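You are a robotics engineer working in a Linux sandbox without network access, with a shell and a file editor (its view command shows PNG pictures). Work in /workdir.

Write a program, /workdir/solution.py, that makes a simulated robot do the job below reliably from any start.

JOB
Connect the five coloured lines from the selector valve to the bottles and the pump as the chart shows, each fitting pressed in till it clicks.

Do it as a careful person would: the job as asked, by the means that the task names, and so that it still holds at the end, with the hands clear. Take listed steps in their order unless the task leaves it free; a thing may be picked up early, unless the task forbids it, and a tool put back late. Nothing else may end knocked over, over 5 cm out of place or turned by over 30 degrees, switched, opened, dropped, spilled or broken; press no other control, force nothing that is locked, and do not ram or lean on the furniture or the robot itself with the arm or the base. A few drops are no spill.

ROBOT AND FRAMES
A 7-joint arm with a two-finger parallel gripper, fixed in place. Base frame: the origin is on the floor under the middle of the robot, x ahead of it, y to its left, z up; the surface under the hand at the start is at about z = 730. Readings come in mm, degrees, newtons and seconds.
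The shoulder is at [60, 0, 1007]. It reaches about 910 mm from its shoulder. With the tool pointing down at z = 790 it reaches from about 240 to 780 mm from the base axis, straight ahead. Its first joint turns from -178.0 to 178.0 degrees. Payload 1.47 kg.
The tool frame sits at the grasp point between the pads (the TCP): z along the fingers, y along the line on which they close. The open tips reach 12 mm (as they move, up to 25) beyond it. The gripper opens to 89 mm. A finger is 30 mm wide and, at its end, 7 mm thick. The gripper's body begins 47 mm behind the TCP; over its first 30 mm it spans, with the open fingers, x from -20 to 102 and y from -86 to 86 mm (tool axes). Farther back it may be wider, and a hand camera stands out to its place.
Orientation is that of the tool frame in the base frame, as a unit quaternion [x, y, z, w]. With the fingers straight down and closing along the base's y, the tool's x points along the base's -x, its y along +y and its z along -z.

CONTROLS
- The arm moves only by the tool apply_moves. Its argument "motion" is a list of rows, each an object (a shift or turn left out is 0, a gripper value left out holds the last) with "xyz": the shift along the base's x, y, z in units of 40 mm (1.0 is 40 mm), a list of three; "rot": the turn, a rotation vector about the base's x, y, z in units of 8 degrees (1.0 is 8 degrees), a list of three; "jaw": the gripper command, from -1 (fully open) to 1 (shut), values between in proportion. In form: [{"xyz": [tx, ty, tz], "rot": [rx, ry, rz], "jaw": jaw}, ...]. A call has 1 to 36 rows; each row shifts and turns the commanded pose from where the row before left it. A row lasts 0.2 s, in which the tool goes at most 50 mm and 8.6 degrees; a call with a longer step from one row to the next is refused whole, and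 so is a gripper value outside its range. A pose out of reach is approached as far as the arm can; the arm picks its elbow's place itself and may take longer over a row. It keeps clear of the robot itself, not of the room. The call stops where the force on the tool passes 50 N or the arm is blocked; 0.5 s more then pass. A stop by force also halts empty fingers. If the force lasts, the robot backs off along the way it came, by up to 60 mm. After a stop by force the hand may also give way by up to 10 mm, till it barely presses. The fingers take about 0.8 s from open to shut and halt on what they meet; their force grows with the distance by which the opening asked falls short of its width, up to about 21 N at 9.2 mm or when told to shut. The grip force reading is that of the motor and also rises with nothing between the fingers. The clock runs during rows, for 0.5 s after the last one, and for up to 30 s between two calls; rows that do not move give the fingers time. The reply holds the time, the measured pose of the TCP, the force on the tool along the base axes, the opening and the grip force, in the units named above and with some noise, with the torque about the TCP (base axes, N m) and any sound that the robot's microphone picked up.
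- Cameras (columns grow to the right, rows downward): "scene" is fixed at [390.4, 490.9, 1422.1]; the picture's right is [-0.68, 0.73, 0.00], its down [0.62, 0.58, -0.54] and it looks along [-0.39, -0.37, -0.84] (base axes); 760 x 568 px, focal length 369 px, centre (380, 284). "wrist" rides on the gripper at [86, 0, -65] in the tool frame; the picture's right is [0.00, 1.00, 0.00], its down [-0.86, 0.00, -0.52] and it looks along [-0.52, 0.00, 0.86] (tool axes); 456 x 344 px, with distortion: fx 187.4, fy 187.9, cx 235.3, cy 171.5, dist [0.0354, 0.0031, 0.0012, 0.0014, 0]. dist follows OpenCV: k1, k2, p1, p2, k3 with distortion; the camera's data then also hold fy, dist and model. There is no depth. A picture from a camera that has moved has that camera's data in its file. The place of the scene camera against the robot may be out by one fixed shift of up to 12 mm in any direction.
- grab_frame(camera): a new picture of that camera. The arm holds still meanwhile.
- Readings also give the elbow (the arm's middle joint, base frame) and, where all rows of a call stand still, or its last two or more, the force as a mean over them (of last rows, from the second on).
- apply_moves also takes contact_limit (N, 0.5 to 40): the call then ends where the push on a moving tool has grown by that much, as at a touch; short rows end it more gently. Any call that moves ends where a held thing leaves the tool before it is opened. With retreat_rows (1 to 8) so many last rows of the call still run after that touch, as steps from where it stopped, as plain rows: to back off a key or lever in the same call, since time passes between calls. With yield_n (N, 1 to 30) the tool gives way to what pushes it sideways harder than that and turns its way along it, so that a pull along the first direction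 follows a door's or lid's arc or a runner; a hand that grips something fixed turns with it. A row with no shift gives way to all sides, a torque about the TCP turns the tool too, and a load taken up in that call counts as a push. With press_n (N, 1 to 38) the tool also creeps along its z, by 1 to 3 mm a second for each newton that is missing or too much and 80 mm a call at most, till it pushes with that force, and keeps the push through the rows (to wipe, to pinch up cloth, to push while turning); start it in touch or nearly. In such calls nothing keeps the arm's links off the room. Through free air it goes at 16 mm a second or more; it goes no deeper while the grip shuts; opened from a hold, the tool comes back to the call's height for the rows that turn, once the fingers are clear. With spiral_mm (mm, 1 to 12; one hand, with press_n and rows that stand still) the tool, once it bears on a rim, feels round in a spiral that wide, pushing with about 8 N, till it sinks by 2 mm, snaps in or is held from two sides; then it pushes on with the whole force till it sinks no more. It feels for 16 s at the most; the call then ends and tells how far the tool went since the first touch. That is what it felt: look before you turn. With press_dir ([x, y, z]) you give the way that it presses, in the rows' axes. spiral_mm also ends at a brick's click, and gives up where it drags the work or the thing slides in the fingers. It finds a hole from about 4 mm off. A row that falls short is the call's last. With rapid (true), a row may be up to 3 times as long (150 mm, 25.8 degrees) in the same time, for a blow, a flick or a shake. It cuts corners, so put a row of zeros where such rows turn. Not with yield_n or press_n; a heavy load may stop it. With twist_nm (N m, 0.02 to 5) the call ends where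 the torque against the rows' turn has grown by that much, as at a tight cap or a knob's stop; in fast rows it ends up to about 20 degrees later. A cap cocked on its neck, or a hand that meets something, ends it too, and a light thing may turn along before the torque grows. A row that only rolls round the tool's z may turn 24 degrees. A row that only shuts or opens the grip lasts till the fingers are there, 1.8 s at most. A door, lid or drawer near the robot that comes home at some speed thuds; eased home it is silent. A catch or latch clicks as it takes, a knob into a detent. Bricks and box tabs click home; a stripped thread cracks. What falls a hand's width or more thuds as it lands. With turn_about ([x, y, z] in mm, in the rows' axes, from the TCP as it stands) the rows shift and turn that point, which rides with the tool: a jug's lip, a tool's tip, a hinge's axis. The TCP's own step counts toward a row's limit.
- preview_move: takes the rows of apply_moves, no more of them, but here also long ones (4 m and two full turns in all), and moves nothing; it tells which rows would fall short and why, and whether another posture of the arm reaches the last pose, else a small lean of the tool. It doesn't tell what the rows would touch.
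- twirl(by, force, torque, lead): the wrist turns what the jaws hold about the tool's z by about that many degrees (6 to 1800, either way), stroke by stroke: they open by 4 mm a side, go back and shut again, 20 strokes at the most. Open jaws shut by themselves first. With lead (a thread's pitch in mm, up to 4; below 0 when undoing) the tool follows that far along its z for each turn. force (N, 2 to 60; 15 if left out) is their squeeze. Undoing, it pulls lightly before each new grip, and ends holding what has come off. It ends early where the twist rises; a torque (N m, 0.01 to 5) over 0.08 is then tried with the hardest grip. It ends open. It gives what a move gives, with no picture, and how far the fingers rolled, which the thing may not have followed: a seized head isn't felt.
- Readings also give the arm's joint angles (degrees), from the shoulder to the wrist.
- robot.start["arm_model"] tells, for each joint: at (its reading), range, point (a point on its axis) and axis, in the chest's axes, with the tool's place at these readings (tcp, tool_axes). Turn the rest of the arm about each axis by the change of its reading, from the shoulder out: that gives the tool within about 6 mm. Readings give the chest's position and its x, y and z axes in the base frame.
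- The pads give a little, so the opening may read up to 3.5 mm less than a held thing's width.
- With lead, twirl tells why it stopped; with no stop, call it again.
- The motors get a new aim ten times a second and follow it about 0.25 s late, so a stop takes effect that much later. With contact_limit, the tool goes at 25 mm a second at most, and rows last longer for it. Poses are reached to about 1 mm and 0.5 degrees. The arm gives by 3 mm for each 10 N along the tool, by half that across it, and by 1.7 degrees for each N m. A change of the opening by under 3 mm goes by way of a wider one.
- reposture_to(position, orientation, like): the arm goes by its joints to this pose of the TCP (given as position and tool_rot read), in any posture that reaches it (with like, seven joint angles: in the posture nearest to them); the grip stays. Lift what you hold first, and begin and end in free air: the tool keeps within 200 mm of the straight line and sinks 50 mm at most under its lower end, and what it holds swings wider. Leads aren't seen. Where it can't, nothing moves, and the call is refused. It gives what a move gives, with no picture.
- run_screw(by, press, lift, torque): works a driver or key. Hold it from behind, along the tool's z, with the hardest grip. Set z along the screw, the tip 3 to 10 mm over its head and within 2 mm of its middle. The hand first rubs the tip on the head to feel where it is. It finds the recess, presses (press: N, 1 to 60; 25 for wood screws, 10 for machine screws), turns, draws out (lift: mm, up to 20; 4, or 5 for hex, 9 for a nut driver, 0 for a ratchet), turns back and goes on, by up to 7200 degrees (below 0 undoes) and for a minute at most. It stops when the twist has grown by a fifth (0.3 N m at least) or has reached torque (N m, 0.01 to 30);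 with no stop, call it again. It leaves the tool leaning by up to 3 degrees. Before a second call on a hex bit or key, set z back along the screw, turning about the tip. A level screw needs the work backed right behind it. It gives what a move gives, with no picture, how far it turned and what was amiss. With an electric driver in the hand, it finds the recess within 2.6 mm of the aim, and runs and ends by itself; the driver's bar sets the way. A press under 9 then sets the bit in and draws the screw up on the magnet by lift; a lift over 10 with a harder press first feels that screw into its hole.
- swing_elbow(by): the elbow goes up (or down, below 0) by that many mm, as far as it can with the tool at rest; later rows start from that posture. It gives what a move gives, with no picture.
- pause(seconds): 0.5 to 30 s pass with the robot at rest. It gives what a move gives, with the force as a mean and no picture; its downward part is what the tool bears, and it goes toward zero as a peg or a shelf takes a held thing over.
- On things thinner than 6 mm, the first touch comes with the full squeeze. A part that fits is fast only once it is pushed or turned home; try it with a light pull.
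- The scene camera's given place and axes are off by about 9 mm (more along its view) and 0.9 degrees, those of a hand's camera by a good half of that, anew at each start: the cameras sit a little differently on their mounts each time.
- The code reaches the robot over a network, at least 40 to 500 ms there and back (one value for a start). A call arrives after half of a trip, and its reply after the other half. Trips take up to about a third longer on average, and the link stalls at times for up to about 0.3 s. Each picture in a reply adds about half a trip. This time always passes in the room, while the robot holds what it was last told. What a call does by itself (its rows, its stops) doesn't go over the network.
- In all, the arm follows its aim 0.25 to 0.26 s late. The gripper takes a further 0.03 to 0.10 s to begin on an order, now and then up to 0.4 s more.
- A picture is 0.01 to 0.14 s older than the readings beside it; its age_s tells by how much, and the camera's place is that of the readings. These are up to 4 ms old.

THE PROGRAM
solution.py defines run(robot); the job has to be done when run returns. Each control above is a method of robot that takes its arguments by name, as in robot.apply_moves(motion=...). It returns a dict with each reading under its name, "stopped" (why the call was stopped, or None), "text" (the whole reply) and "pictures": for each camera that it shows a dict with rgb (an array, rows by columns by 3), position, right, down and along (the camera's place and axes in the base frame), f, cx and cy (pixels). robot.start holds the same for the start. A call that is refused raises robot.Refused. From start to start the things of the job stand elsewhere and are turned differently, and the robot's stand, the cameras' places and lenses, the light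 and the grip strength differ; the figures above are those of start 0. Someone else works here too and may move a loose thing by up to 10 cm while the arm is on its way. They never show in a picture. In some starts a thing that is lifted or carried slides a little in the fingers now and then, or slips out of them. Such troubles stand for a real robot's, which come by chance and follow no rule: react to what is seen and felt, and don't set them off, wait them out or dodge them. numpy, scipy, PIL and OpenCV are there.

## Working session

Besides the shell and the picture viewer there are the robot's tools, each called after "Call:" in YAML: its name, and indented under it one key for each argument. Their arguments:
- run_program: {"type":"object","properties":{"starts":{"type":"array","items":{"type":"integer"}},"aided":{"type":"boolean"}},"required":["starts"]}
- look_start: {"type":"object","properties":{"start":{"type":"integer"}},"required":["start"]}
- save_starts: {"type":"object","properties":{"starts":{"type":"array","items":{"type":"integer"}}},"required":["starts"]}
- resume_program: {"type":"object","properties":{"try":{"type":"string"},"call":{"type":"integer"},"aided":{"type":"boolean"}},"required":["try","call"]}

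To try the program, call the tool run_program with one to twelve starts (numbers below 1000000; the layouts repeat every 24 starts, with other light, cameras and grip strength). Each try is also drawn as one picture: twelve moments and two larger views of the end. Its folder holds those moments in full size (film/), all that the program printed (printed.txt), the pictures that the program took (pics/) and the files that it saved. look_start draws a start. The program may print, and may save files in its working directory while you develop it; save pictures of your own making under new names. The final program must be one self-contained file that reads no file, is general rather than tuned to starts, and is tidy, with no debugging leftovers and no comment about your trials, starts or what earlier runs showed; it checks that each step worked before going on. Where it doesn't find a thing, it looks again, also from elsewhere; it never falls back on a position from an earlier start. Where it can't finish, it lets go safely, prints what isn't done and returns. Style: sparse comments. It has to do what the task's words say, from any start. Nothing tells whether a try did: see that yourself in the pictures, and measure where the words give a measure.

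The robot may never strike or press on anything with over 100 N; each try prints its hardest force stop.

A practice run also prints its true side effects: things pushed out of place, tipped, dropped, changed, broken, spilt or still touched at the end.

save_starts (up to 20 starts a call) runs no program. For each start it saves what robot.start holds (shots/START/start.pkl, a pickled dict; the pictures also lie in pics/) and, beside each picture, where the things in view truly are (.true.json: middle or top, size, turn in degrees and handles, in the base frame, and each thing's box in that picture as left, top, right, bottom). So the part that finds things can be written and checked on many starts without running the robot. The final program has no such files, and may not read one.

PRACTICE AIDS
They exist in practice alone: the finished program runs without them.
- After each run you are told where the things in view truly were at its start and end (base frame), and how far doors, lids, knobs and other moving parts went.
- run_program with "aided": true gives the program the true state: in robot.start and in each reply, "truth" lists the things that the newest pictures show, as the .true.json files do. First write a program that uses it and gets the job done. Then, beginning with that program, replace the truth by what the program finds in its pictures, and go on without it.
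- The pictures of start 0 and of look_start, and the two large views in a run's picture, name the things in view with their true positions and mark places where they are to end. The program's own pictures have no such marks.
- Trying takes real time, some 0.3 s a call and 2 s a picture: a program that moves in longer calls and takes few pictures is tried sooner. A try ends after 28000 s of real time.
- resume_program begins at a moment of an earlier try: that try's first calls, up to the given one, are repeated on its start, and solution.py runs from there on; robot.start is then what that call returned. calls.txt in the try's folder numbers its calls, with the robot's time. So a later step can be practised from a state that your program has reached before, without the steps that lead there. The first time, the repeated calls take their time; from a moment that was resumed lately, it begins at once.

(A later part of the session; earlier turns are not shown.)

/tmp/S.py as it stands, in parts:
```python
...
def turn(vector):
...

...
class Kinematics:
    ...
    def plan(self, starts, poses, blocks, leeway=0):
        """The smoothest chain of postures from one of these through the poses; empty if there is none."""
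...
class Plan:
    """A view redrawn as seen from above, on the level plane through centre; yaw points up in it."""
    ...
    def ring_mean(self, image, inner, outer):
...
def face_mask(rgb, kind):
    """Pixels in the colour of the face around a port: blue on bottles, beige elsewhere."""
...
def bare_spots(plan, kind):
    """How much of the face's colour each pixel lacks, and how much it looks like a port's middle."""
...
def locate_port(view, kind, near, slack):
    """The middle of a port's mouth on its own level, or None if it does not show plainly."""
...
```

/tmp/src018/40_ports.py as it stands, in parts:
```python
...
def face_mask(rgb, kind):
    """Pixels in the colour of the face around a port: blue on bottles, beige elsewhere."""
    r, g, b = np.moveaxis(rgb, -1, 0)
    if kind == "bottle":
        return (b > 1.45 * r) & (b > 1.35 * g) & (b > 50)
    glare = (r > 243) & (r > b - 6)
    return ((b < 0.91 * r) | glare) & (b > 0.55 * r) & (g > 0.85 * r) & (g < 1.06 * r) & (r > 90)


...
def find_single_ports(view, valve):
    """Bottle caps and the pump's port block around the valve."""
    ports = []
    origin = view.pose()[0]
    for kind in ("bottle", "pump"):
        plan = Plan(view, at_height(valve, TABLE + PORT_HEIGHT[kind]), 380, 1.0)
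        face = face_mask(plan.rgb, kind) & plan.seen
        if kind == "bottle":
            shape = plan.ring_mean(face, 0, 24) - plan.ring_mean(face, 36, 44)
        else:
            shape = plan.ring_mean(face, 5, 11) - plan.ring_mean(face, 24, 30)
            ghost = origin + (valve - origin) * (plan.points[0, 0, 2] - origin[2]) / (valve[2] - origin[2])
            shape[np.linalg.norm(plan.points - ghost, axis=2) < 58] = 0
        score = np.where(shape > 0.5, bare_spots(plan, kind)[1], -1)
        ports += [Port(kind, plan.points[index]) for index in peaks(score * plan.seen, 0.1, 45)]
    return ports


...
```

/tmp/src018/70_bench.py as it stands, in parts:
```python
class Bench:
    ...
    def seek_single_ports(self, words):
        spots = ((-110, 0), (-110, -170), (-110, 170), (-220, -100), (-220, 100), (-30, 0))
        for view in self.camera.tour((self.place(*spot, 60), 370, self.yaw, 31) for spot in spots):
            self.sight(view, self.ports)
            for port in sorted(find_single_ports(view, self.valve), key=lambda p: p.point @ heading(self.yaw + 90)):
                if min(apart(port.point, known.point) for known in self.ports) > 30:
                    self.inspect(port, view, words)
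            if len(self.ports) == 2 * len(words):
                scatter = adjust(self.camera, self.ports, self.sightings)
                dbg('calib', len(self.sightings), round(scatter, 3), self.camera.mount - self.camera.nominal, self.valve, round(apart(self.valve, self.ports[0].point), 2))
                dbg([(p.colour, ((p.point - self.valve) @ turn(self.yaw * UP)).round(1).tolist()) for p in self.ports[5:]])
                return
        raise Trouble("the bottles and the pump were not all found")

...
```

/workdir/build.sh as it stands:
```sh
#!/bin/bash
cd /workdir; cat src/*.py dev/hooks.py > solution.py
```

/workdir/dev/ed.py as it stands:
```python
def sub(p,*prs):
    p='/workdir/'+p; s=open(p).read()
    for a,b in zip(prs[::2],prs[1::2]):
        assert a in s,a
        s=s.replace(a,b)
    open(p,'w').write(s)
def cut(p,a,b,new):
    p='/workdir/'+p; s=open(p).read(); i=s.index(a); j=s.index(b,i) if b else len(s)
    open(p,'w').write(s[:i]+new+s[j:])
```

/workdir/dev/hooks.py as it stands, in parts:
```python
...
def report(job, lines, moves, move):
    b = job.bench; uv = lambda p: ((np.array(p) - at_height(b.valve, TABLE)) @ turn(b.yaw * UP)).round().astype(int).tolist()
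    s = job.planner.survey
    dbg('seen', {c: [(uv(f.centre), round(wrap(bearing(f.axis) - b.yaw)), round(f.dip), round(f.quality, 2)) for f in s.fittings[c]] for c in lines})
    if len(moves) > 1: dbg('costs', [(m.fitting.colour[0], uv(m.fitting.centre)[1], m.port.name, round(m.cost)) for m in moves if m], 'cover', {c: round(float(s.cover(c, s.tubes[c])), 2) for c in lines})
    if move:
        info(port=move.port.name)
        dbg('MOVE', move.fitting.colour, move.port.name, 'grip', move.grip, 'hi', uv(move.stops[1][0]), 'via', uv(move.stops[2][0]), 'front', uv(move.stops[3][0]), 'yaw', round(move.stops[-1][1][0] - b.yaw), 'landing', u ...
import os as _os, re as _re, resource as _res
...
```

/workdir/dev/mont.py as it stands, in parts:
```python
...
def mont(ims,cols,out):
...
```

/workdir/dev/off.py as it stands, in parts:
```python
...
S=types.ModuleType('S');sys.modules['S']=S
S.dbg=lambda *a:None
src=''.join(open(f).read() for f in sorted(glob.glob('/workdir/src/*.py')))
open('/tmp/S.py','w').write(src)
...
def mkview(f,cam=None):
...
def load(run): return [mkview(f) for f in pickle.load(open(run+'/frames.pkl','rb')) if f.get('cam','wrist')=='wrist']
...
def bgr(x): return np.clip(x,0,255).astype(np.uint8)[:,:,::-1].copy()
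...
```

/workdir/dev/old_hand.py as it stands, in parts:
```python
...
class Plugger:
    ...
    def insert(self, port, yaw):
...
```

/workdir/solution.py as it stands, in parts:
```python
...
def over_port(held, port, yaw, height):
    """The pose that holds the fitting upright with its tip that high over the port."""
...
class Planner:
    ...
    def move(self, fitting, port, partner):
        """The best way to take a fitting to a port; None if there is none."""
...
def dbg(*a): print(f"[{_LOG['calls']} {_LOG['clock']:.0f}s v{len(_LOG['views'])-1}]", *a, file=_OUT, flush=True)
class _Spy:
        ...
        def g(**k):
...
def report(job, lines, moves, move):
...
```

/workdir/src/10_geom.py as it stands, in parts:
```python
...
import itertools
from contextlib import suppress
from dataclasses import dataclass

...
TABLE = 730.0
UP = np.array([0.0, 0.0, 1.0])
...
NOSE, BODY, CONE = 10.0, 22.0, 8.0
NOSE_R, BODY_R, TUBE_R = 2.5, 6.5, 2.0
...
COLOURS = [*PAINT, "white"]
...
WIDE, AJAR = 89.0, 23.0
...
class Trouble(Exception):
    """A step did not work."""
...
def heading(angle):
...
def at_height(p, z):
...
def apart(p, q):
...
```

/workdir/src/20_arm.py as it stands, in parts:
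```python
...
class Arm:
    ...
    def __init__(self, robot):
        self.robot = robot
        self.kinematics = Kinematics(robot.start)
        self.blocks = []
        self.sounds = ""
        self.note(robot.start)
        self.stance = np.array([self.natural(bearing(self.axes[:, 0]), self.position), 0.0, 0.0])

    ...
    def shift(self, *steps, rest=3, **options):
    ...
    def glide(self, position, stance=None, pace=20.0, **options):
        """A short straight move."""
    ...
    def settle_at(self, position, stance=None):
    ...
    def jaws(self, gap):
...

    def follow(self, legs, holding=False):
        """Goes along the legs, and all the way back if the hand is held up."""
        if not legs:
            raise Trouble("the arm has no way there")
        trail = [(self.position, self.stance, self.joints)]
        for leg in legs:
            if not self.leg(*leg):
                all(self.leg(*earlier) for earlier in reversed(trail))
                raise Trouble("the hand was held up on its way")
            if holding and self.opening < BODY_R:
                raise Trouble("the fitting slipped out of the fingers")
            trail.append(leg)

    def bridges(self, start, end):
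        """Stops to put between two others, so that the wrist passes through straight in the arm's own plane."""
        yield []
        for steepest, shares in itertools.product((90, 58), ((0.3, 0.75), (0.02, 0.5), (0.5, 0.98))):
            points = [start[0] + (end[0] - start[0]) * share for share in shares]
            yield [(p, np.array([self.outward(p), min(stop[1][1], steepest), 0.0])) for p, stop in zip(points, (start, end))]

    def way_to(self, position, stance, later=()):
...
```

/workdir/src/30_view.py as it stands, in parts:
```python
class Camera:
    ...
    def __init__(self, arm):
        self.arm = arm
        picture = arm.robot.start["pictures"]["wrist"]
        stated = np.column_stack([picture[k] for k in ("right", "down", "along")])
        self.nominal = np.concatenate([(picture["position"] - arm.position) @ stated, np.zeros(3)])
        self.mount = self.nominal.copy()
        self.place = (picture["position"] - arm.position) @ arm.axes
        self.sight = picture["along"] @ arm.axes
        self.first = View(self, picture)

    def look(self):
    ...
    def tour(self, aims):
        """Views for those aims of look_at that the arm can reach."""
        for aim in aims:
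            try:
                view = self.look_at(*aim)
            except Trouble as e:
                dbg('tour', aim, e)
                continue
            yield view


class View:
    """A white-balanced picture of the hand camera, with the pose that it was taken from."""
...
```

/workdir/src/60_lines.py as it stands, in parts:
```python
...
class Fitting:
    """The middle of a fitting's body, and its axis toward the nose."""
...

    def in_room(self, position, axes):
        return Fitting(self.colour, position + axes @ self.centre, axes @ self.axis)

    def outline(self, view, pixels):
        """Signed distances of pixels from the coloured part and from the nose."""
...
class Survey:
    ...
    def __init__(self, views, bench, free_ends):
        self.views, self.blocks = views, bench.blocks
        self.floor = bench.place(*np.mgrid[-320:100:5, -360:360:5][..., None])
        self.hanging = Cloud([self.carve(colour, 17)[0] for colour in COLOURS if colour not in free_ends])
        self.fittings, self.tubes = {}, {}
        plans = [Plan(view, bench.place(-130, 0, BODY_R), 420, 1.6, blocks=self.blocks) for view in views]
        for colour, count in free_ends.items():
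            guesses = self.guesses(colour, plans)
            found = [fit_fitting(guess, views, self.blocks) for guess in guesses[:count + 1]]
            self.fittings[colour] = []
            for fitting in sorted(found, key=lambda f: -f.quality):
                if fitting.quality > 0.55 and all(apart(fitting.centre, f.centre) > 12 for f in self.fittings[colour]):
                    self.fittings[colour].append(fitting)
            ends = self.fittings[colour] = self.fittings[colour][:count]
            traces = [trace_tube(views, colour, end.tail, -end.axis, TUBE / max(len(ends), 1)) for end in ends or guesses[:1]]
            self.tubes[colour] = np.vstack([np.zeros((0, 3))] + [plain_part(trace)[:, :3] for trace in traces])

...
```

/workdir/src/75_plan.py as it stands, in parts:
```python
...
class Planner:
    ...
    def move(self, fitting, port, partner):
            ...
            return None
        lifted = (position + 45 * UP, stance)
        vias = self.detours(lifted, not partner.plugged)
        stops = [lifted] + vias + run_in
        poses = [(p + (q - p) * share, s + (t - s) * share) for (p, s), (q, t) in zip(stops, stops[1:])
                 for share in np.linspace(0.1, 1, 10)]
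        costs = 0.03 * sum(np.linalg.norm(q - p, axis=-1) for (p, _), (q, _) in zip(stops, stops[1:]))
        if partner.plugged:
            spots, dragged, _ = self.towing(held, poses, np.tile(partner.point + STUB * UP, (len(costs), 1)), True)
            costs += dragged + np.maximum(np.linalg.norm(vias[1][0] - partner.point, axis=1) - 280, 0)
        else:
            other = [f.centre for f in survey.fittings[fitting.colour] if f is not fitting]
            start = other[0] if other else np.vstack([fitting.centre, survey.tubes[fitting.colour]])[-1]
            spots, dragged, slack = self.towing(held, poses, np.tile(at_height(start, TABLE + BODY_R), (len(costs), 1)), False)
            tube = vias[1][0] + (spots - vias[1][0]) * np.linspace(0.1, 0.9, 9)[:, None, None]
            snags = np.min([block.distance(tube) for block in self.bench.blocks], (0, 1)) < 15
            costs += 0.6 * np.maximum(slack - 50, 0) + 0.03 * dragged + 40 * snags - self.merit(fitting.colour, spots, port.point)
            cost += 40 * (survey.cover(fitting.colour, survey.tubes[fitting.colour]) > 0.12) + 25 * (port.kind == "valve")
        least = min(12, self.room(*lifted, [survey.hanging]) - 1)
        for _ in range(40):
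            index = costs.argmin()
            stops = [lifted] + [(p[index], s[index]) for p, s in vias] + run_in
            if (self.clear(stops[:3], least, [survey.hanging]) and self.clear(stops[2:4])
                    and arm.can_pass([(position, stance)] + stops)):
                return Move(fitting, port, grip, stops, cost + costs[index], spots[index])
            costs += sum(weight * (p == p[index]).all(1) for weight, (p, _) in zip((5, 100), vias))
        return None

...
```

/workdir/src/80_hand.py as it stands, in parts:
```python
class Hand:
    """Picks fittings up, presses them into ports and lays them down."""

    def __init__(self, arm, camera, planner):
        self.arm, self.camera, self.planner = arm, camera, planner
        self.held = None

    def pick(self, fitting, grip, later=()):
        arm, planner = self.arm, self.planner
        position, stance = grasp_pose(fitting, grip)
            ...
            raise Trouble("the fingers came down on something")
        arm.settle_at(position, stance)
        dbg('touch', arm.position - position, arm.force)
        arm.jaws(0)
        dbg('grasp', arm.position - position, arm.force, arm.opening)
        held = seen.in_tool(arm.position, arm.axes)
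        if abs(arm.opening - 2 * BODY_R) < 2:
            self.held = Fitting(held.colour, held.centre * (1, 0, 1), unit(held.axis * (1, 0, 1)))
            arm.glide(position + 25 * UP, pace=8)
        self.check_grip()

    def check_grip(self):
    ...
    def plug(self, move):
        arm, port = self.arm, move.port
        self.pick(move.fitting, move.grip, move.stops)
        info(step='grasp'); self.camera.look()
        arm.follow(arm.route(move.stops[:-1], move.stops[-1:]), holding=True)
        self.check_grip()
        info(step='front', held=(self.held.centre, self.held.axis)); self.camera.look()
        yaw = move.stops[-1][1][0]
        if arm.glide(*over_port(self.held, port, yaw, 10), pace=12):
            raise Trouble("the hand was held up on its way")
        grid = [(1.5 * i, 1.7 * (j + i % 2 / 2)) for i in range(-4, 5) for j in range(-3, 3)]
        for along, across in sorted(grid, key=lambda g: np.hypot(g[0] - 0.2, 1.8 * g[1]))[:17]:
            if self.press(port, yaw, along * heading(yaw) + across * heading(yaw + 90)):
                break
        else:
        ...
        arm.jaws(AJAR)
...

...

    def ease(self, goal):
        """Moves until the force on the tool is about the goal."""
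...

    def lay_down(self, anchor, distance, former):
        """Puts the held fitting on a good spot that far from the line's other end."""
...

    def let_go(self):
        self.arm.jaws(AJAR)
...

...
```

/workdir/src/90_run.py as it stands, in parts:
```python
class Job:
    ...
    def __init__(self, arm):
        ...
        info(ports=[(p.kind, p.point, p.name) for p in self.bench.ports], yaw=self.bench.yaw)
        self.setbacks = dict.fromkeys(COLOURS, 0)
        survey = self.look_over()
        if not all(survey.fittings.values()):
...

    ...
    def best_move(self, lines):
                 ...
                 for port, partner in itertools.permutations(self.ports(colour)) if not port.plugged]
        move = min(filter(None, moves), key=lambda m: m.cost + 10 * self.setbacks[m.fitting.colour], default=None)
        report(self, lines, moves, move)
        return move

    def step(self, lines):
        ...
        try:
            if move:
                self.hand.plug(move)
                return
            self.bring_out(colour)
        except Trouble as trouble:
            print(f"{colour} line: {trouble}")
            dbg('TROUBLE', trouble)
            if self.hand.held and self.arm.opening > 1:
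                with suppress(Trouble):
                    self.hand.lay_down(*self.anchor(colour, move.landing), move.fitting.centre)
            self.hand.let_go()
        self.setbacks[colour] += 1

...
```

```bash
cd /workdir && cat > /tmp/e.py <<'E'
import sys; sys.path.insert(0,'dev')
from ed import *
cut('src/20_arm.py','    def follow(self','    def bridges','''    def follow(self, legs, holding=False):
        """Goes along the legs, and all the way back if the hand is held up."""
        self.trail = [(self.position, self.stance, self.joints)]
        if not legs:
            raise Trouble("the arm has no way there")
        for leg in legs:
            if not self.leg(*leg):
                self.retrace()
                raise Trouble("the hand was held up on its way")
            if holding and self.opening < BODY_R:
                raise Trouble("the fitting slipped out of the fingers")
            self.trail.append(leg)

    def retrace(self):
        if self.trail:
            self.glide(*self.trail.pop()[:2], pace=12)
            all(self.leg(*earlier) for earlier in reversed(self.trail))
        self.trail = []

''')
sub('src/20_arm.py','        self.blocks = []\n','        self.blocks, self.trail = [], []\n')
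cut('src/80_hand.py','        grid = [(1.5','    def ease','''        self.seat(port, yaw)
        arm.jaws(AJAR)
        self.held, port.plugged = None, True
        arm.glide(arm.position - 60 * arm.axes[:, 2], pace=10)

    def seat(self, port, yaw):
        """Feels for the hole around where it should be, and presses the fitting in."""
        position, stance = over_port(self.held, port, yaw, 0)
        grid = [(1.5 * i, 1.7 * (j + i % 2 / 2)) for i in range(-4, 5) for j in range(-3, 3)]
        for along, across in sorted(grid, key=lambda g: np.hypot(g[0] - 0.2, 1.8 * g[1]))[:17]:
            aim = position + along * heading(yaw) + across * heading(yaw + 90)
            for force, radius in ((19, 0), (20, 11), (26, 16)):
                if radius:
                    self.sweep(aim, radius)
                clicked, sunk = self.press(aim, stance, force)
                if clicked and self.holds_fast():
                    return
                self.withdraw(aim)
                if sunk < 4:
                    break
        raise Trouble("the fitting did not go in")

    def press(self, aim, stance, force):
        """Pushes down step by step; tells whether the fitting clicked, and how far it sank after the first touch."""
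        arm = self.arm
        arm.settle_at(aim + 2.5 * UP, stance)
        arm.sounds, self.idle, touched = "", arm.force, np.inf
        trace = []
        for _ in range(22):
            push = arm.force - self.idle
            stopped = arm.shift(np.array([0.2 * push[0], 0.2 * push[1], -2.0]))
            push, depth = arm.force - self.idle, aim[2] - arm.position[2]
            trace.append((round(depth, 1), round(push[2], 1)))
            if push[2] > 1.2:
                touched = min(touched, depth)
            if "snap" in arm.sounds or push[2] > (force if depth - touched > 0.8 else 6.5):
                break
            if stopped or min(depth, touched) > 0.7 * NOSE or depth > 1.5 * NOSE:
                self.withdraw(aim)
                raise Trouble("the fitting has shifted in the fingers")
        dbg('press', ' '.join(f'{a}/{b}' for a, b in trace), (arm.position - aim)[:2], arm.opening)
        return "snap" in arm.sounds, depth - touched

    def holds_fast(self):
        """Tries the fitting with a light pull, and presses it home again."""
        self.ease(self.idle + UP)
        seat = self.arm.position[2]
        self.ease(self.idle - 3.5 * UP)
        dbg('pull', self.arm.force - self.idle, round(self.arm.position[2] - seat, 1))
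        if self.arm.position[2] > seat + 3 or "pop" in self.arm.sounds:
            return False
        self.ease(self.idle + 12 * UP)
        dbg('home', self.arm.force - self.idle, round(self.arm.position[2] - seat, 1))
        self.ease(self.idle + UP)
        return True

    def withdraw(self, aim):
        self.ease(self.idle)
        self.arm.glide(at_height(self.arm.position, aim[2] + 5), pace=6)
        self.check_grip()

    def sweep(self, aim, radius):
        """Circles the port with the fitting's nose, to push away a tube that lies in the way."""
        dbg('TROUBLE sweep', radius)
        self.arm.settle_at(aim + 0.7 * UP)
        spiral = np.minimum(np.arange(20) * 3, radius)[:, None] * heading(np.arange(20) * 30)
        self.arm.shift(*np.diff(spiral, axis=0), contact_limit=6)
        self.arm.glide(aim + 5 * UP, pace=6)

''')
cut('src/80_hand.py','    def lay_down','    def let_go','''    def put_back(self):
        self.arm.retrace()
        self.arm.glide(at_height(self.arm.position, TABLE + 33), pace=6, contact_limit=8)

''')
sub('src/80_hand.py','        self.held = None\n\n    def pick','        self.held, self.idle = None, arm.force\n\n    def pick',
'            arm.glide(position + 25 * UP, pace=8)\n','            arm.trail = []\n            arm.glide(position + 25 * UP, pace=8)\n',
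'presses them into ports and lays them down.','presses them into ports, and pulls lines into the open.')
cut('src/90_run.py','            if self.hand.held and','            self.hand.let_go()','''            if move:
                self.misses.append(move.fitting.centre)
            if self.hand.held and self.arm.opening > 1:
                self.hand.put_back()
''')
sub('src/90_run.py','        self.setbacks = dict.fromkeys(COLOURS, 0)\n','        self.setbacks, self.misses = dict.fromkeys(COLOURS, 0), []\n',
'''        move = min(filter(None, moves), key=lambda m: m.cost + 10 * self.setbacks[m.fitting.colour], default=None)
        report(self, lines, moves, move)
        return move
''','''        report(self, lines, moves, min(filter(None, moves), key=self.reluctance, default=None))
        return min(filter(None, moves), key=self.reluctance, default=None)

    def reluctance(self, move):
        fitting = move.fitting
        misses = sum(apart(fitting.centre, spot) < 15 for spot in self.misses)
        return move.cost + 10 * self.setbacks[fitting.colour] + 60 * misses + 300 * max(0.72 - fitting.quality, 0)
''')
sub('src/10_geom.py','from contextlib import suppress\n','')
sub('src/60_lines.py','''                if fitting.quality > 0.55 and all(apart(fitting.centre, f.centre) > 12 for f in self.fittings[colour]):
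''','''                new = all(apart(fitting.centre, other.centre) > 12 for other in self.fittings[colour])
                if new and fitting.quality > 0.55 and fitting.centre[2] > TABLE + BODY_R / 2:
''')
E
python3 /tmp/e.py; ./build.sh; python3 -m pyflakes solution.py 2>&1 | head; grep -n "landing" src/*.py
```

```text
python3.13: No module named pyflakes
src/75_plan.py:26:    landing: np.ndarray
```

```bash
cd /workdir && cat > /tmp/e.py <<'E'
import sys; sys.path.insert(0,'dev')
from ed import *
sub('src/75_plan.py','    landing: np.ndarray\n','',', cost + costs[index], spots[index])',', cost + costs[index])','            spots, dragged, _ = self.towing','            _, dragged, _ = self.towing')
sub('dev/hooks.py',", 'landing', uv(move.landing))",")")
sub('src/30_view.py','        self.first = View(self, picture)\n','')
sub('src/60_lines.py','''    def in_room(self, position, axes):
        return Fitting(self.colour, position + axes @ self.centre, axes @ self.axis)

''','')
E
python3 /tmp/e.py; ./build.sh; cat > final.py <<'E'
import glob,re
s=''.join(open(f).read() for f in sorted(glob.glob('/workdir/src/*.py')))
s=s.replace('except Trouble as e:','except Trouble:')
s=''.join(l for l in s.splitlines(True) if not re.match(r'\s*(dbg\(|info\(|report\(|trace = \[\]|trace\.append)',l))
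assert not re.search(r'dbg|_LOG|\binfo\(|report\(',s)
compile(s,'s','exec'); open('/workdir/solution.py','w').write(s.rstrip()+'\n')
E
```

```text
(no output)
```

Call:
run_program:
  starts: [96,98,99,100,104,106,108,110]

```text
start 96: the program ran to its end; ended at 1433 s after 1039 calls; force stops 0; side effects: none; picture: runs/022_start96/film.png
truly, at the start (base frame, mm): red line middle [60.0, 425.0, 732.0]; red fitting middle [-88.0, 559.0, 736.0], turned 48.0 degrees; red fitting middle [208.0, 290.0, 736.0], turned 48.0 degrees; white line middle [133.0, 443.0, 732.0]; white fitting middle [-15.0, 577.0, 736.0], turned 48.0 degrees; white fitting middle [282.0, 309.0, 736.0], turned 48.0 degrees; yellow line middle [102.0, 498.0, 732.0]; yellow fitting middle [-40.0, 639.0, 736.0], turned 45.0 degrees; yellow fitting middle [243.0, 356.0, 736.0], turned 45.0 degrees; blue line middle [136.0, 515.0, 732.0]; blue fitting middle [-5.0, 657.0, 736.0], turned 45.0 degrees; blue fitting middle [278.0, 374.0, 736.0], turned 45.0 degrees; green line middle [151.0, 562.0, 732.0]; green fitting middle [7.0, 701.0, 736.0], turned 46.0 degrees; green fitting middle [294.0, 422.0, 736.0], turned 46.0 degrees
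truly, at the end (base frame, mm): red line middle [231.0, 649.0, 850.0]; red fitting middle [155.0, 685.0, 850.0], turned 68.0 degrees; red fitting middle [220.0, 631.0, 800.0], turned -113.0 degrees; white line middle [323.0, 591.0, 889.0]; white fitting middle [264.0, 625.0, 800.0], turned 53.0 degrees; white fitting middle [287.0, 489.0, 841.0], turned -140.0 degrees; yellow line middle [359.0, 471.0, 864.0]; yellow fitting middle [271.0, 580.0, 800.0], turned 9.0 degrees; yellow fitting middle [353.0, 339.0, 850.0], turned -167.0 degrees; blue line middle [121.0, 698.0, 833.0]; blue fitting middle [199.0, 592.0, 800.0], turned -126.0 degrees; blue fitting middle [95.0, 746.0, 850.0], turned -112.0 degrees; green line middle [322.0, 519.0, 869.0]; green fitting middle [373.0, 453.0, 850.0], turned 54.0 degrees; green fitting middle [231.0, 560.0, 800.0], turned -171.0 degrees; manifold cover middle [-25.0, 902.0, 739.0], turned -45.0 degrees
green line: the fingers came down on something
All five lines are connected.

start 98: the program ran to its end; ended at 1466 s after 1003 calls; force stops 0; side effects: none; picture: runs/022_start98/film.png
truly, at the start (base frame, mm): red line middle [156.0, 410.0, 732.0]; red fitting middle [14.0, 552.0, 736.0], turned 45.0 degrees; red fitting middle [297.0, 269.0, 736.0], turned 45.0 degrees; white line middle [218.0, 373.0, 732.0]; white fitting middle [91.0, 527.0, 736.0], turned 40.0 degrees; white fitting middle [346.0, 220.0, 736.0], turned 40.0 degrees; yellow line middle [189.0, 459.0, 733.0]; yellow fitting middle [49.0, 603.0, 736.0], turned 44.0 degrees; yellow fitting middle [334.0, 322.0, 737.0], turned 47.0 degrees; blue line middle [240.0, 422.0, 732.0]; blue fitting middle [118.0, 580.0,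 736.0], turned 38.0 degrees; blue fitting middle [362.0, 263.0, 736.0], turned 38.0 degrees; green line middle [273.0, 504.0, 732.0]; green fitting middle [135.0, 649.0, 736.0], turned 44.0 degrees; green fitting middle [411.0, 359.0, 736.0], turned 44.0 degrees
truly, at the end (base frame, mm): red line middle [338.0, 613.0, 856.0]; red fitting middle [261.0, 650.0, 850.0], turned 68.0 degrees; red fitting middle [326.0, 596.0, 800.0], turned -119.0 degrees; white line middle [393.0, 543.0, 841.0]; white fitting middle [370.0, 589.0, 800.0], turned 8.0 degrees; white fitting middle [393.0, 453.0, 840.0], turned -148.0 degrees; yellow line middle [463.0, 435.0, 859.0]; yellow fitting middle [377.0, 545.0, 801.0], turned 50.0 degrees; yellow fitting middle [459.0, 303.0, 850.0], turned -169.0 degrees; blue line middle [256.0, 639.0, 818.0]; blue fitting middle [201.0, 710.0, 850.0], turned 67.0 degrees; blue fitting middle [306.0, 556.0, 800.0], turned -134.0 degrees; green line middle [426.0, 455.0, 822.0]; green fitting middle [337.0, 525.0, 800.0], turned -44.0 degrees; green fitting middle [479.0, 418.0, 851.0], turned -119.0 degrees; manifold cover middle [81.0, 866.0, 739.0], turned -45.0 degrees
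All five lines are connected.

start 99: the program ran to its end; ended at 127 s after 117 calls; force stops 0; side effects: none; picture: runs/022_start99/film.png
truly, at the start (base frame, mm): red line middle [138.0, 409.0, 732.0]; red fitting middle [8.0, 560.0, 736.0], turned 41.0 degrees; red fitting middle [269.0, 258.0, 736.0], turned 41.0 degrees; white line middle [262.0, 456.0, 733.0]; white fitting middle [153.0, 624.0, 736.0], turned 37.0 degrees; white fitting middle [364.0, 284.0, 736.0], turned 32.0 degrees; yellow line middle [161.0, 459.0, 732.0]; yellow fitting middle [32.0, 612.0, 736.0], turned 40.0 degrees; yellow fitting middle [290.0, 307.0, 736.0], turned 40.0 degrees; blue line middle [206.0, 516.0, 732.0]; blue fitting middle [66.0, 657.0, 736.0], turned 44.0 degrees; blue fitting middle [346.0, 377.0, 736.0], turned 36.0 degrees; green line middle [237.0, 559.0, 732.0]; green fitting middle [104.0, 709.0, 736.0], turned 42.0 degrees; green fitting middle [369.0, 410.0, 736.0], turned 42.0 degrees; line chart middle [493.0, 687.0, 863.0], turned -61.0 degrees
truly, at the end (base frame, mm): red line middle [138.0, 409.0, 732.0]; red fitting middle [8.0, 560.0, 736.0], turned 41.0 degrees; red fitting middle [269.0, 258.0, 736.0], turned 41.0 degrees; white line middle [262.0, 456.0, 733.0]; white fitting middle [153.0, 624.0, 736.0], turned 37.0 degrees; white fitting middle [364.0, 284.0, 736.0], turned 32.0 degrees; yellow line middle [161.0, 459.0, 732.0]; yellow fitting middle [32.0, 612.0, 736.0], turned 40.0 degrees; yellow fitting middle [290.0, 307.0, 736.0], turned 40.0 degrees; blue line middle [206.0, 516.0, 732.0]; blue fitting middle [66.0, 657.0, 736.0], turned 44.0 degrees; blue fitting middle [346.0, 377.0, 736.0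], turned 36.0 degrees; green line middle [237.0, 559.0, 732.0]; green fitting middle [104.0, 709.0, 736.0], turned 42.0 degrees; green fitting middle [369.0, 410.0, 736.0], turned 42.0 degrees; line chart middle [493.0, 687.0, 863.0], turned -61.0 degrees
Stopped: the bottles and the pump were not all found
Not connected: the red, yellow, green, blue, white line(s).

start 100: the program ran to its end; ended at 1459 s after 1021 calls; force stops 0; side effects: none; picture: runs/022_start100/film.png
truly, at the start (base frame, mm): red line middle [148.0, 445.0, 732.0]; red fitting middle [296.0, 310.0, 736.0], turned 48.0 degrees; white line middle [112.0, 502.0, 732.0]; white fitting middle [253.0, 361.0, 736.0], turned 43.0 degrees; yellow line middle [137.0, 527.0, 732.0]; yellow fitting middle [281.0, 389.0, 736.0], turned 48.0 degrees; blue line middle [172.0, 551.0, 732.0]; blue fitting middle [313.0, 409.0, 736.0], turned 45.0 degrees; green line middle [196.0, 600.0, 732.0]; green fitting middle [331.0, 452.0, 736.0], turned 42.0 degrees; tip rack middle [605.0, 315.0, 757.0], turned -45.0 degrees; tube block middle [663.0, 264.0, 745.0], turned -45.0 degrees
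truly, at the end (base frame, mm): red line middle [268.0, 685.0, 857.0]; red fitting middle [190.0, 721.0, 850.0], turned 67.0 degrees; red fitting middle [255.0, 667.0, 800.0], turned -113.0 degrees; white line middle [366.0, 619.0, 887.0]; white fitting middle [300.0, 660.0, 800.0], turned 8.0 degrees; white fitting middle [322.0, 524.0, 841.0], turned -130.0 degrees; yellow line middle [394.0, 507.0, 860.0]; yellow fitting middle [306.0, 616.0, 800.0], turned 54.0 degrees; yellow fitting middle [389.0, 374.0, 850.0], turned -161.0 degrees; blue line middle [181.0, 722.0, 825.0]; blue fitting middle [131.0, 781.0, 850.0], turned 67.0 degrees; blue fitting middle [235.0, 627.0, 800.0], turned -74.0 degrees; green line middle [350.0, 528.0, 816.0]; green fitting middle [266.0, 595.0, 800.0], turned -37.0 degrees; green fitting middle [408.0, 489.0, 850.0], turned -123.0 degrees; line chart middle [565.0, 757.0, 863.0], turned -26.0 degrees
All five lines are connected.

start 104: the program ran to its end; ended at 1429 s after 1102 calls; force stops 0; side effects: none; picture: runs/022_start104/film.png
truly, at the start (base frame, mm): red line middle [97.0, 458.0, 732.0]; red fitting middle [-46.0, 598.0, 736.0], turned 46.0 degrees; red fitting middle [241.0, 319.0, 736.0], turned 46.0 degrees; white line middle [168.0, 467.0, 732.0]; white fitting middle [27.0, 607.0, 736.0], turned 46.0 degrees; white fitting middle [319.0, 337.0, 736.0], turned 45.0 degrees; yellow line middle [127.0, 531.0, 733.0]; yellow fitting middle [-12.0, 673.0, 736.0], turned 45.0 degrees; yellow fitting middle [223.0, 363.0, 736.0], turned 11.0 degrees; blue line middle [172.0, 551.0, 732.0]; blue fitting middle [30.0, 692.0, 736.0], turned 45.0 degrees; blue fitting middle [313.0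, 409.0, 736.0], turned 45.0 degrees; green line middle [189.0, 585.0, 732.0]; green fitting middle [48.0, 727.0, 736.0], turned 45.0 degrees; green fitting middle [331.0, 444.0, 736.0], turned 45.0 degrees; tip rack middle [605.0, 315.0, 757.0], turned -45.0 degrees
truly, at the end (base frame, mm): red line middle [267.0, 686.0, 854.0]; red fitting middle [190.0, 720.0, 850.0], turned 67.0 degrees; red fitting middle [255.0, 667.0, 800.0], turned -112.0 degrees; white line middle [359.0, 623.0, 893.0]; white fitting middle [300.0, 660.0, 800.0], turned 54.0 degrees; white fitting middle [322.0, 524.0, 840.0], turned -132.0 degrees; yellow line middle [394.0, 505.0, 866.0]; yellow fitting middle [306.0, 616.0, 800.0], turned 9.0 degrees; yellow fitting middle [389.0, 374.0, 850.0], turned -160.0 degrees; blue line middle [158.0, 733.0, 835.0]; blue fitting middle [235.0, 627.0, 800.0], turned -74.0 degrees; blue fitting middle [130.0, 781.0, 850.0], turned -112.0 degrees; green line middle [337.0, 538.0, 854.0]; green fitting middle [267.0, 595.0, 800.0], turned 60.0 degrees; green fitting middle [409.0, 489.0, 851.0], turned -127.0 degrees; line chart middle [521.0, 722.0, 863.0], turned -40.0 degrees
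All five lines are connected.

start 106: the program ran to its end; ended at 1494 s after 1145 calls; force stops 0; side effects: none; picture: runs/022_start106/film.png
truly, at the start (base frame, mm): red line middle [298.0, 352.0, 732.0]; red fitting middle [159.0, 495.0, 736.0], turned 44.0 degrees; red fitting middle [437.0, 208.0, 736.0], turned 44.0 degrees; white line middle [246.0, 433.0, 732.0]; white fitting middle [112.0, 581.0, 736.0], turned 42.0 degrees; white fitting middle [380.0, 284.0, 736.0], turned 42.0 degrees; yellow line middle [279.0, 462.0, 732.0]; yellow fitting middle [137.0, 604.0, 736.0], turned 45.0 degrees; yellow fitting middle [420.0, 321.0, 736.0], turned 45.0 degrees; blue line middle [313.0, 480.0, 732.0]; blue fitting middle [172.0, 622.0, 736.0], turned 45.0 degrees; blue fitting middle [455.0, 339.0, 736.0], turned 45.0 degrees; green line middle [350.0, 520.0, 732.0]; green fitting middle [212.0, 665.0, 736.0], turned 44.0 degrees; green fitting middle [488.0, 375.0, 736.0], turned 44.0 degrees
truly, at the end (base frame, mm): red line middle [428.0, 609.0, 881.0]; red fitting middle [332.0, 650.0, 850.0], turned 68.0 degrees; red fitting middle [396.0, 596.0, 800.0], turned -164.0 degrees; white line middle [512.0, 543.0, 878.0]; white fitting middle [441.0, 589.0, 800.0], turned 8.0 degrees; white fitting middle [464.0, 453.0, 841.0], turned -146.0 degrees; yellow line middle [474.0, 411.0, 824.0]; yellow fitting middle [448.0, 545.0, 800.0], turned 1.0 degrees; yellow fitting middle [529.0, 303.0, 850.0], turned -83.0 degrees; blue line middle [321.0, 659.0, 830.0]; blue fitting middle [272.0, 710.0, 850.0], turned 66.0 degrees; blue fitting middle [376.0, 556.0, 800.0], turned -43.0 degrees; green line middle [491.0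, 456.0, 818.0]; green fitting middle [550.0, 418.0, 850.0], turned 67.0 degrees; green fitting middle [408.0, 525.0, 800.0], turned 91.0 degrees; manifold cover middle [152.0, 866.0, 739.0], turned -45.0 degrees
All five lines are connected.

start 108: the program ran to its end; ended at 1421 s after 1013 calls; force stops 0; side effects: none; picture: runs/022_start108/film.png
truly, at the start (base frame, mm): red line middle [11.0, 457.0, 732.0]; red fitting middle [-131.0, 597.0, 736.0], turned 45.0 degrees; red fitting middle [153.0, 316.0, 736.0], turned 45.0 degrees; white line middle [94.0, 407.0, 732.0]; white fitting middle [-30.0, 564.0, 736.0], turned 38.0 degrees; white fitting middle [218.0, 250.0, 736.0], turned 38.0 degrees; yellow line middle [77.0, 488.0, 732.0]; yellow fitting middle [-61.0, 633.0, 736.0], turned 44.0 degrees; yellow fitting middle [215.0, 343.0, 736.0], turned 44.0 degrees; blue line middle [101.0, 551.0, 732.0]; blue fitting middle [-40.0, 692.0, 736.0], turned 45.0 degrees; blue fitting middle [243.0, 409.0, 736.0], turned 45.0 degrees; green line middle [119.0, 585.0, 732.0]; green fitting middle [-23.0, 727.0, 736.0], turned 45.0 degrees; green fitting middle [260.0, 444.0, 736.0], turned 45.0 degrees
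truly, at the end (base frame, mm): red line middle [217.0, 718.0, 868.0]; red fitting middle [120.0, 721.0, 850.0], turned 68.0 degrees; red fitting middle [184.0, 667.0, 800.0], turned -68.0 degrees; white line middle [289.0, 624.0, 889.0]; white fitting middle [229.0, 660.0, 800.0], turned 54.0 degrees; white fitting middle [251.0, 524.0, 840.0], turned -133.0 degrees; yellow line middle [324.0, 508.0, 858.0]; yellow fitting middle [236.0, 616.0, 800.0], turned 54.0 degrees; yellow fitting middle [318.0, 374.0, 850.0], turned -161.0 degrees; blue line middle [107.0, 730.0, 828.0]; blue fitting middle [164.0, 627.0, 800.0], turned 157.0 degrees; blue fitting middle [60.0, 781.0, 850.0], turned -111.0 degrees; green line middle [273.0, 542.0, 862.0]; green fitting middle [196.0, 596.0, 800.0], turned 16.0 degrees; green fitting middle [338.0, 489.0, 850.0], turned -124.0 degrees; line chart middle [393.0, 702.0, 863.0], turned -50.0 degrees
All five lines are connected.

start 110: the program ran to its end; ended at 1334 s after 1053 calls; force stops 0; side effects: none; picture: runs/022_start110/film.png
truly, at the start (base frame, mm): red line middle [141.0, 360.0, 732.0]; red fitting middle [-9.0, 493.0, 736.0], turned 48.0 degrees; red fitting middle [291.0, 228.0, 736.0], turned 48.0 degrees; white line middle [106.0, 432.0, 732.0]; white fitting middle [-35.0, 574.0, 736.0], turned 45.0 degrees; white fitting middle [247.0, 290.0, 736.0], turned 45.0 degrees; yellow line middle [143.0, 454.0, 732.0]; yellow fitting middle [5.0, 599.0, 736.0], turned 44.0 degrees; yellow fitting middle [281.0, 309.0, 736.0], turned 44.0 degrees; blue line middle [167.0, 485.0, 732.0]; blue fitting middle [27.0, 628.0, 736.0], turned 44.0 degrees; blue fitting middle [307.0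, 342.0, 736.0], turned 44.0 degrees; green line middle [203.0, 506.0, 732.0]; green fitting middle [63.0, 650.0, 736.0], turned 44.0 degrees; green fitting middle [342.0, 363.0, 736.0], turned 44.0 degrees
truly, at the end (base frame, mm): red line middle [266.0, 599.0, 846.0]; red fitting middle [190.0, 650.0, 850.0], turned 68.0 degrees; red fitting middle [255.0, 596.0, 800.0], turned -120.0 degrees; white line middle [368.0, 544.0, 884.0]; white fitting middle [300.0, 589.0, 800.0], turned 9.0 degrees; white fitting middle [322.0, 453.0, 840.0], turned -147.0 degrees; yellow line middle [394.0, 429.0, 858.0]; yellow fitting middle [306.0, 545.0, 800.0], turned 3.0 degrees; yellow fitting middle [389.0, 303.0, 850.0], turned -175.0 degrees; blue line middle [156.0, 664.0, 835.0]; blue fitting middle [235.0, 556.0, 800.0], turned -133.0 degrees; blue fitting middle [131.0, 710.0, 851.0], turned -111.0 degrees; green line middle [328.0, 453.0, 841.0]; green fitting middle [266.0, 525.0, 800.0], turned 47.0 degrees; green fitting middle [409.0, 418.0, 850.0], turned -126.0 degrees; manifold cover middle [11.0, 866.0, 739.0], turned -45.0 degrees
All five lines are connected.
```

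```bash
cd /workdir; dev/sum.sh runs/022* | cut -c1-170 | grep -v '^ *$'; cat runs/022_start99/dbg.txt | cut -c1-150; python3 dev/sel.py 8,9,10,11,12,13,14,15 1 4 None runs/022_start99
```

```text
== runs/022_start100
 chart views 1 labels 0.9 0.9 0.96 0.93 0.92 real time 1142 cpu 101 MB 373
  | yB p | y4 p | wP p | w3 p | rB p | r2 p | bB p | b1 p | gB 
   [868 1246s v74] REFUSED reposture_to it found no way there; nothing moved
   p | g5 p t
== runs/022_start104
 chart views 1 labels 0.91 0.89 0.97 0.93 0.9 real time 1129 cpu 110 MB 378
  | yB p | y4 p | wP p | w3 p | rB p | r2 p | bB p t 
   [777 1015s v71] pinch 7 28 [ 79.5  655.51 755.2 ] [87.93  0.    0.  ] 2.1 [-0.13  0.03  0.53] False
   | b1 p | gB 
   [932 1213s v85] REFUSED reposture_to it found no way there; nothing moved
   p | g5 p t
== runs/022_start106
 chart views 1 labels 0.93 0.89 0.96 0.95 0.94 real time 1249 cpu 108 MB 402
  | yB p | y4 p | wP pp | w3 p | rB pp | r2 p | bB p | b1 p 
   [919 1211s v79] pinch 7 61 [254.15 618.18 755.2 ] [-26.3   0.    0. ] 2.7 [ 0.11 -0.23  0.03] False
   | gB p | g5 p
== runs/022_start108
 chart views 2 labels 0.9 0.92 0.97 0.94 0.94 real time 1131 cpu 105 MB 374
  | yB p | y4 p | wP p | w3 p | rB p | r2 p | bB p | b1 p | gB p | g5 p t
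== runs/022_start110
 chart views 1 labels 0.9 0.9 0.97 0.93 0.92 real time 1116 cpu 109 MB 397
  | yB p | y4 p | wP g12.6/15N p | w3 p | rB p | r2 p | bB pp | b1 p | gB p | g5 p
== runs/022_start96
 chart views 1 labels 0.91 0.91 0.95 0.96 0.93 real time 1143 cpu 110 MB 400
  | yB p | y4 p | wP p | w3 p | rB p | r2 p | bB p | b1 p | gB 
   [819 1140s v73] TROUBLE the fingers came down on something
   | gB p | g5 p
== runs/022_start98
 chart views 1 labels 0.91 0.89 0.94 0.95 0.95 real time 1158 cpu 107 MB 396
  | yB p | y4 pp | wP p | w3 g12.8/9N p | rB p | r2 p | bB p | b1 p | gB p | g5 p
== runs/022_start99
 chart views 2 labels 0.83 0.78 0.97 0.93 real time 74 cpu 8 MB 282
[8 8s v0] valve? [array([303.2 , 594.64, 790.  ])]
[14 14s v1] digits [0.7  0.83]
[21 21s v2] calib 9 0.008 [-0.13 -0.61 -0.62  0.16 -0.05 -0.02] [307.24 597.49 789.37] 37.33
[27 28s v3] calib 13 0.024 [ 2.31 -2.45 -1.56 -0.17 -0.42  0.01] [308.46 597.69 785.58] 38.1
[34 35s v4] calib 18 0.026 [ 1.43 -2.71 -5.47 -0.4  -0.43 -0.06] [307.28 597.43 789.97] 38.05
[46 49s v5] calib 23 0.035 [ 1.36 -2.68 -7.39 -0.41 -0.42  0.17] [307.32 597.41 790.38] 38.29
[52 55s v6] chart 0.68 []
[56 58s v7] chart 0.8449698090553284 [('blue', '1'), ('red', '2'), ('white', '3'), ('yellow', '4'), ('green', '5')]
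[71 76s v9] label bottle yellow 0.83
[76 80s v10] label bottle green 0.78
[83 88s v11] label bottle red 0.97
[87 93s v12] label bottle blue 0.93
[117 127s v17] real time 74 cpu 8 MB 282
```

View /workdir/v/m.png

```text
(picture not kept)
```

```bash
cd /workdir && cat > dev/t.py <<'E'
from off import *
V=load('runs/022_start99'); valve=np.array([307.32,597.41,790.38]); P=S.at_height(valve-42*S.heading(45)-112*S.heading(135),830); ims=[]
for k in (8,9,10,13,14,15,16,17):
    v=V[k]; plan=S.Plan(v,S.at_height(valve,830),380,1.0); face=S.face_mask(plan.rgb,'pump')&plan.seen
    i=np.unravel_index(np.linalg.norm(plan.points-P,axis=2).argmin(),face.shape); w=np.s_[i[0]-3:i[0]+4,i[1]-3:i[1]+4]
    print(k,plan.ring_mean(face,5,11)[i].round(2),plan.ring_mean(face,24,30)[i].round(2),S.bare_spots(plan,'pump')[1][w].max().round(2),plan.rgb[i].round(),plan.rgb[i[0]+9,i[1]].round(),S.locate_port(v,'pump',P,12))
    W=np.s_[i[0]-50:i[0]+50,i[1]-50:i[1]+50]; ims.append(cv2.resize(np.vstack([bgr(plan.rgb[W]),bgr(np.dstack([face[W]*255]*3))]),None,fx=2,fy=2))
mont(ims,8,'v/m.png')
E
python3 dev/t.py
```

```text
8 0.04 0.03 0.45 [130. 130. 122.] [248. 255. 262.] [357.75 488.56 830.  ]
9 0.99 0.44 0.76 [65. 58. 43.] [253. 255. 257.] [356.18 489.96 830.  ]
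10 0.02 0.06 0.34 [165. 156. 144.] [250. 255. 259.] [355.49 488.74 830.  ]
13 0.07 0.0 0.47 [84. 81. 67.] [249. 254. 260.] [356.53 489.04 830.  ]
14 0.06 0.21 0.5 [215. 217. 215.] [247. 252. 264.] [359.41 487.61 830.  ]
15 0.17 0.03 0.53 [111. 108.  93.] [249. 254. 258.] [357.03 489.37 830.  ]
16 0.07 0.26 0.3 [212. 217. 224.] [248. 253. 264.] None
17 0.0 0.0 -0.01 [247. 253. 253.] [248. 255. 262.] None
```

View /workdir/v/m.png

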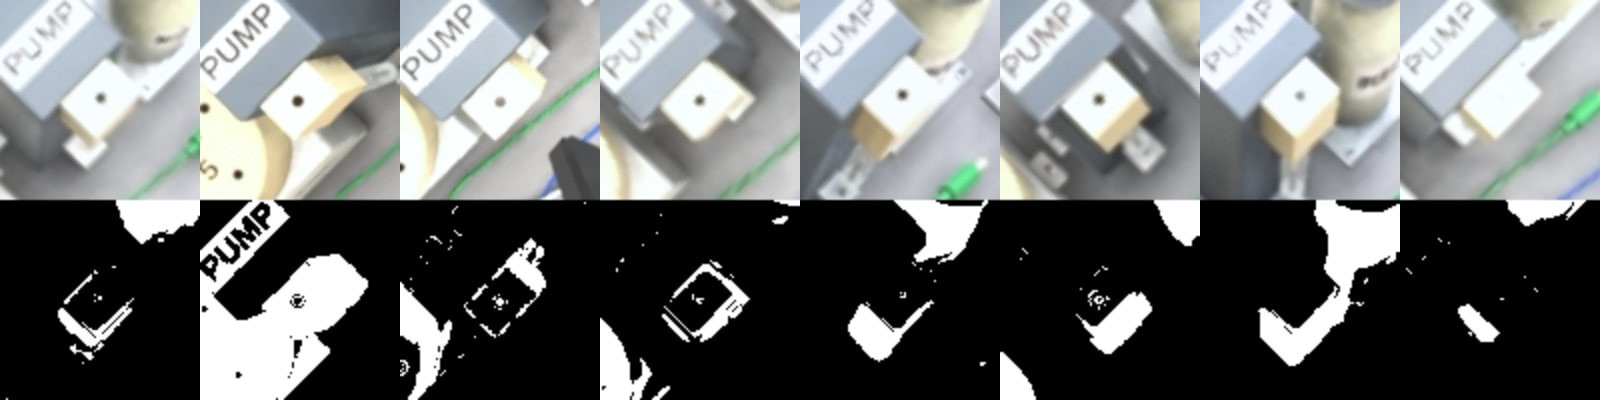

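```bash
cd /workdir && cat > /tmp/e.py <<'E'
import sys; sys.path.insert(0,'dev')
from ed import *
sub('src/40_ports.py','glare = (r > 243) & (r > b - 6)','glare = ((r > 243) & (r > b)) | (rgb.mean(-1) > 248)',
 'shape = plan.ring_mean(face, 5, 11) - plan.ring_mean(face, 24, 30)','shape = 2 * plan.ring_mean(face, 6, 10) - 1 - 0.6 * plan.ring_mean(face, 24, 30)')
sub('src/70_bench.py','''                if min(apart(port.point, known.point) for known in self.ports) > 30:
''','''                new = min(apart(port.point, known.point) for known in self.ports) > 30
                if new and (port.point - self.valve) @ heading(self.yaw) < 50 and len(self.ports) < 2 * len(words):
''')
E
python3 /tmp/e.py; cat > dev/t.py <<'E'
from off import *
for r in sorted(sum([glob.glob(g) for g in sys.argv[1:]],[])):
    F=pickle.load(open(r+'/frames.pkl','rb'))
    import re
    L=open(r+'/dbg.txt').read(); valve=np.array(re.findall(r'calib.*\[(.*)\]',L)[-1].split(),float); k=int(re.findall(r'v(\d+)\] chart',L)[-1])+1
    uv=lambda p:((p-valve)@S.turn(45*S.UP))[:2].round().astype(int).tolist()
    P=S.find_single_ports(mkview(F[k]),valve); print(r[5:],sum(p.kind=='bottle' for p in P),[uv(p.point) for p in P if p.kind=='pump'])
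E
python3 dev/t.py 'runs/022*' 'runs/021*' 'runs/019*'
```

```text
019_start25 4 [[-42, -112], [2, 261], [2, 378]]
019_start28 4 [[-40, -114], [4, 262], [4, 379]]
019_start29 4 [[-42, -112]]
019_start34 4 [[-42, -112]]
019_start35 4 [[-42, -112]]
019_start36 4 [[-42, -112]]
019_start37 4 [[-42, -112], [1, 354], [1, 263]]
019_start38 4 [[-42, -113], [3, 379], [3, 262]]
019_start39 4 [[-42, -112]]
019_start40 4 [[-42, -112]]
019_start45 4 [[-42, -112], [2, 378], [2, 262]]
019_start46 4 [[-42, -112]]
021_start2001 4 [[-42, -112]]
021_start2002 4 [[-42, -112], [2, 262]]
021_start2003 4 [[-42, -112]]
021_start2004 4 [[-42, -112]]
021_start2006 4 [[-42, -112], [0, 379], [0, 288]]
021_start2020 4 [[-42, -112], [168, -13]]
022_start100 4 [[-42, -112]]
022_start104 4 [[-42, -112]]
022_start106 4 [[-42, -112], [2, 378], [3, 262]]
022_start108 4 [[-42, -112]]
022_start110 4 [[-42, -112], [1, 286], [1, 349]]
022_start96 4 [[-42, -112]]
022_start98 4 [[-42, -112]]
022_start99 4 [[-42, -112], [2, 380], [2, 262]]
```

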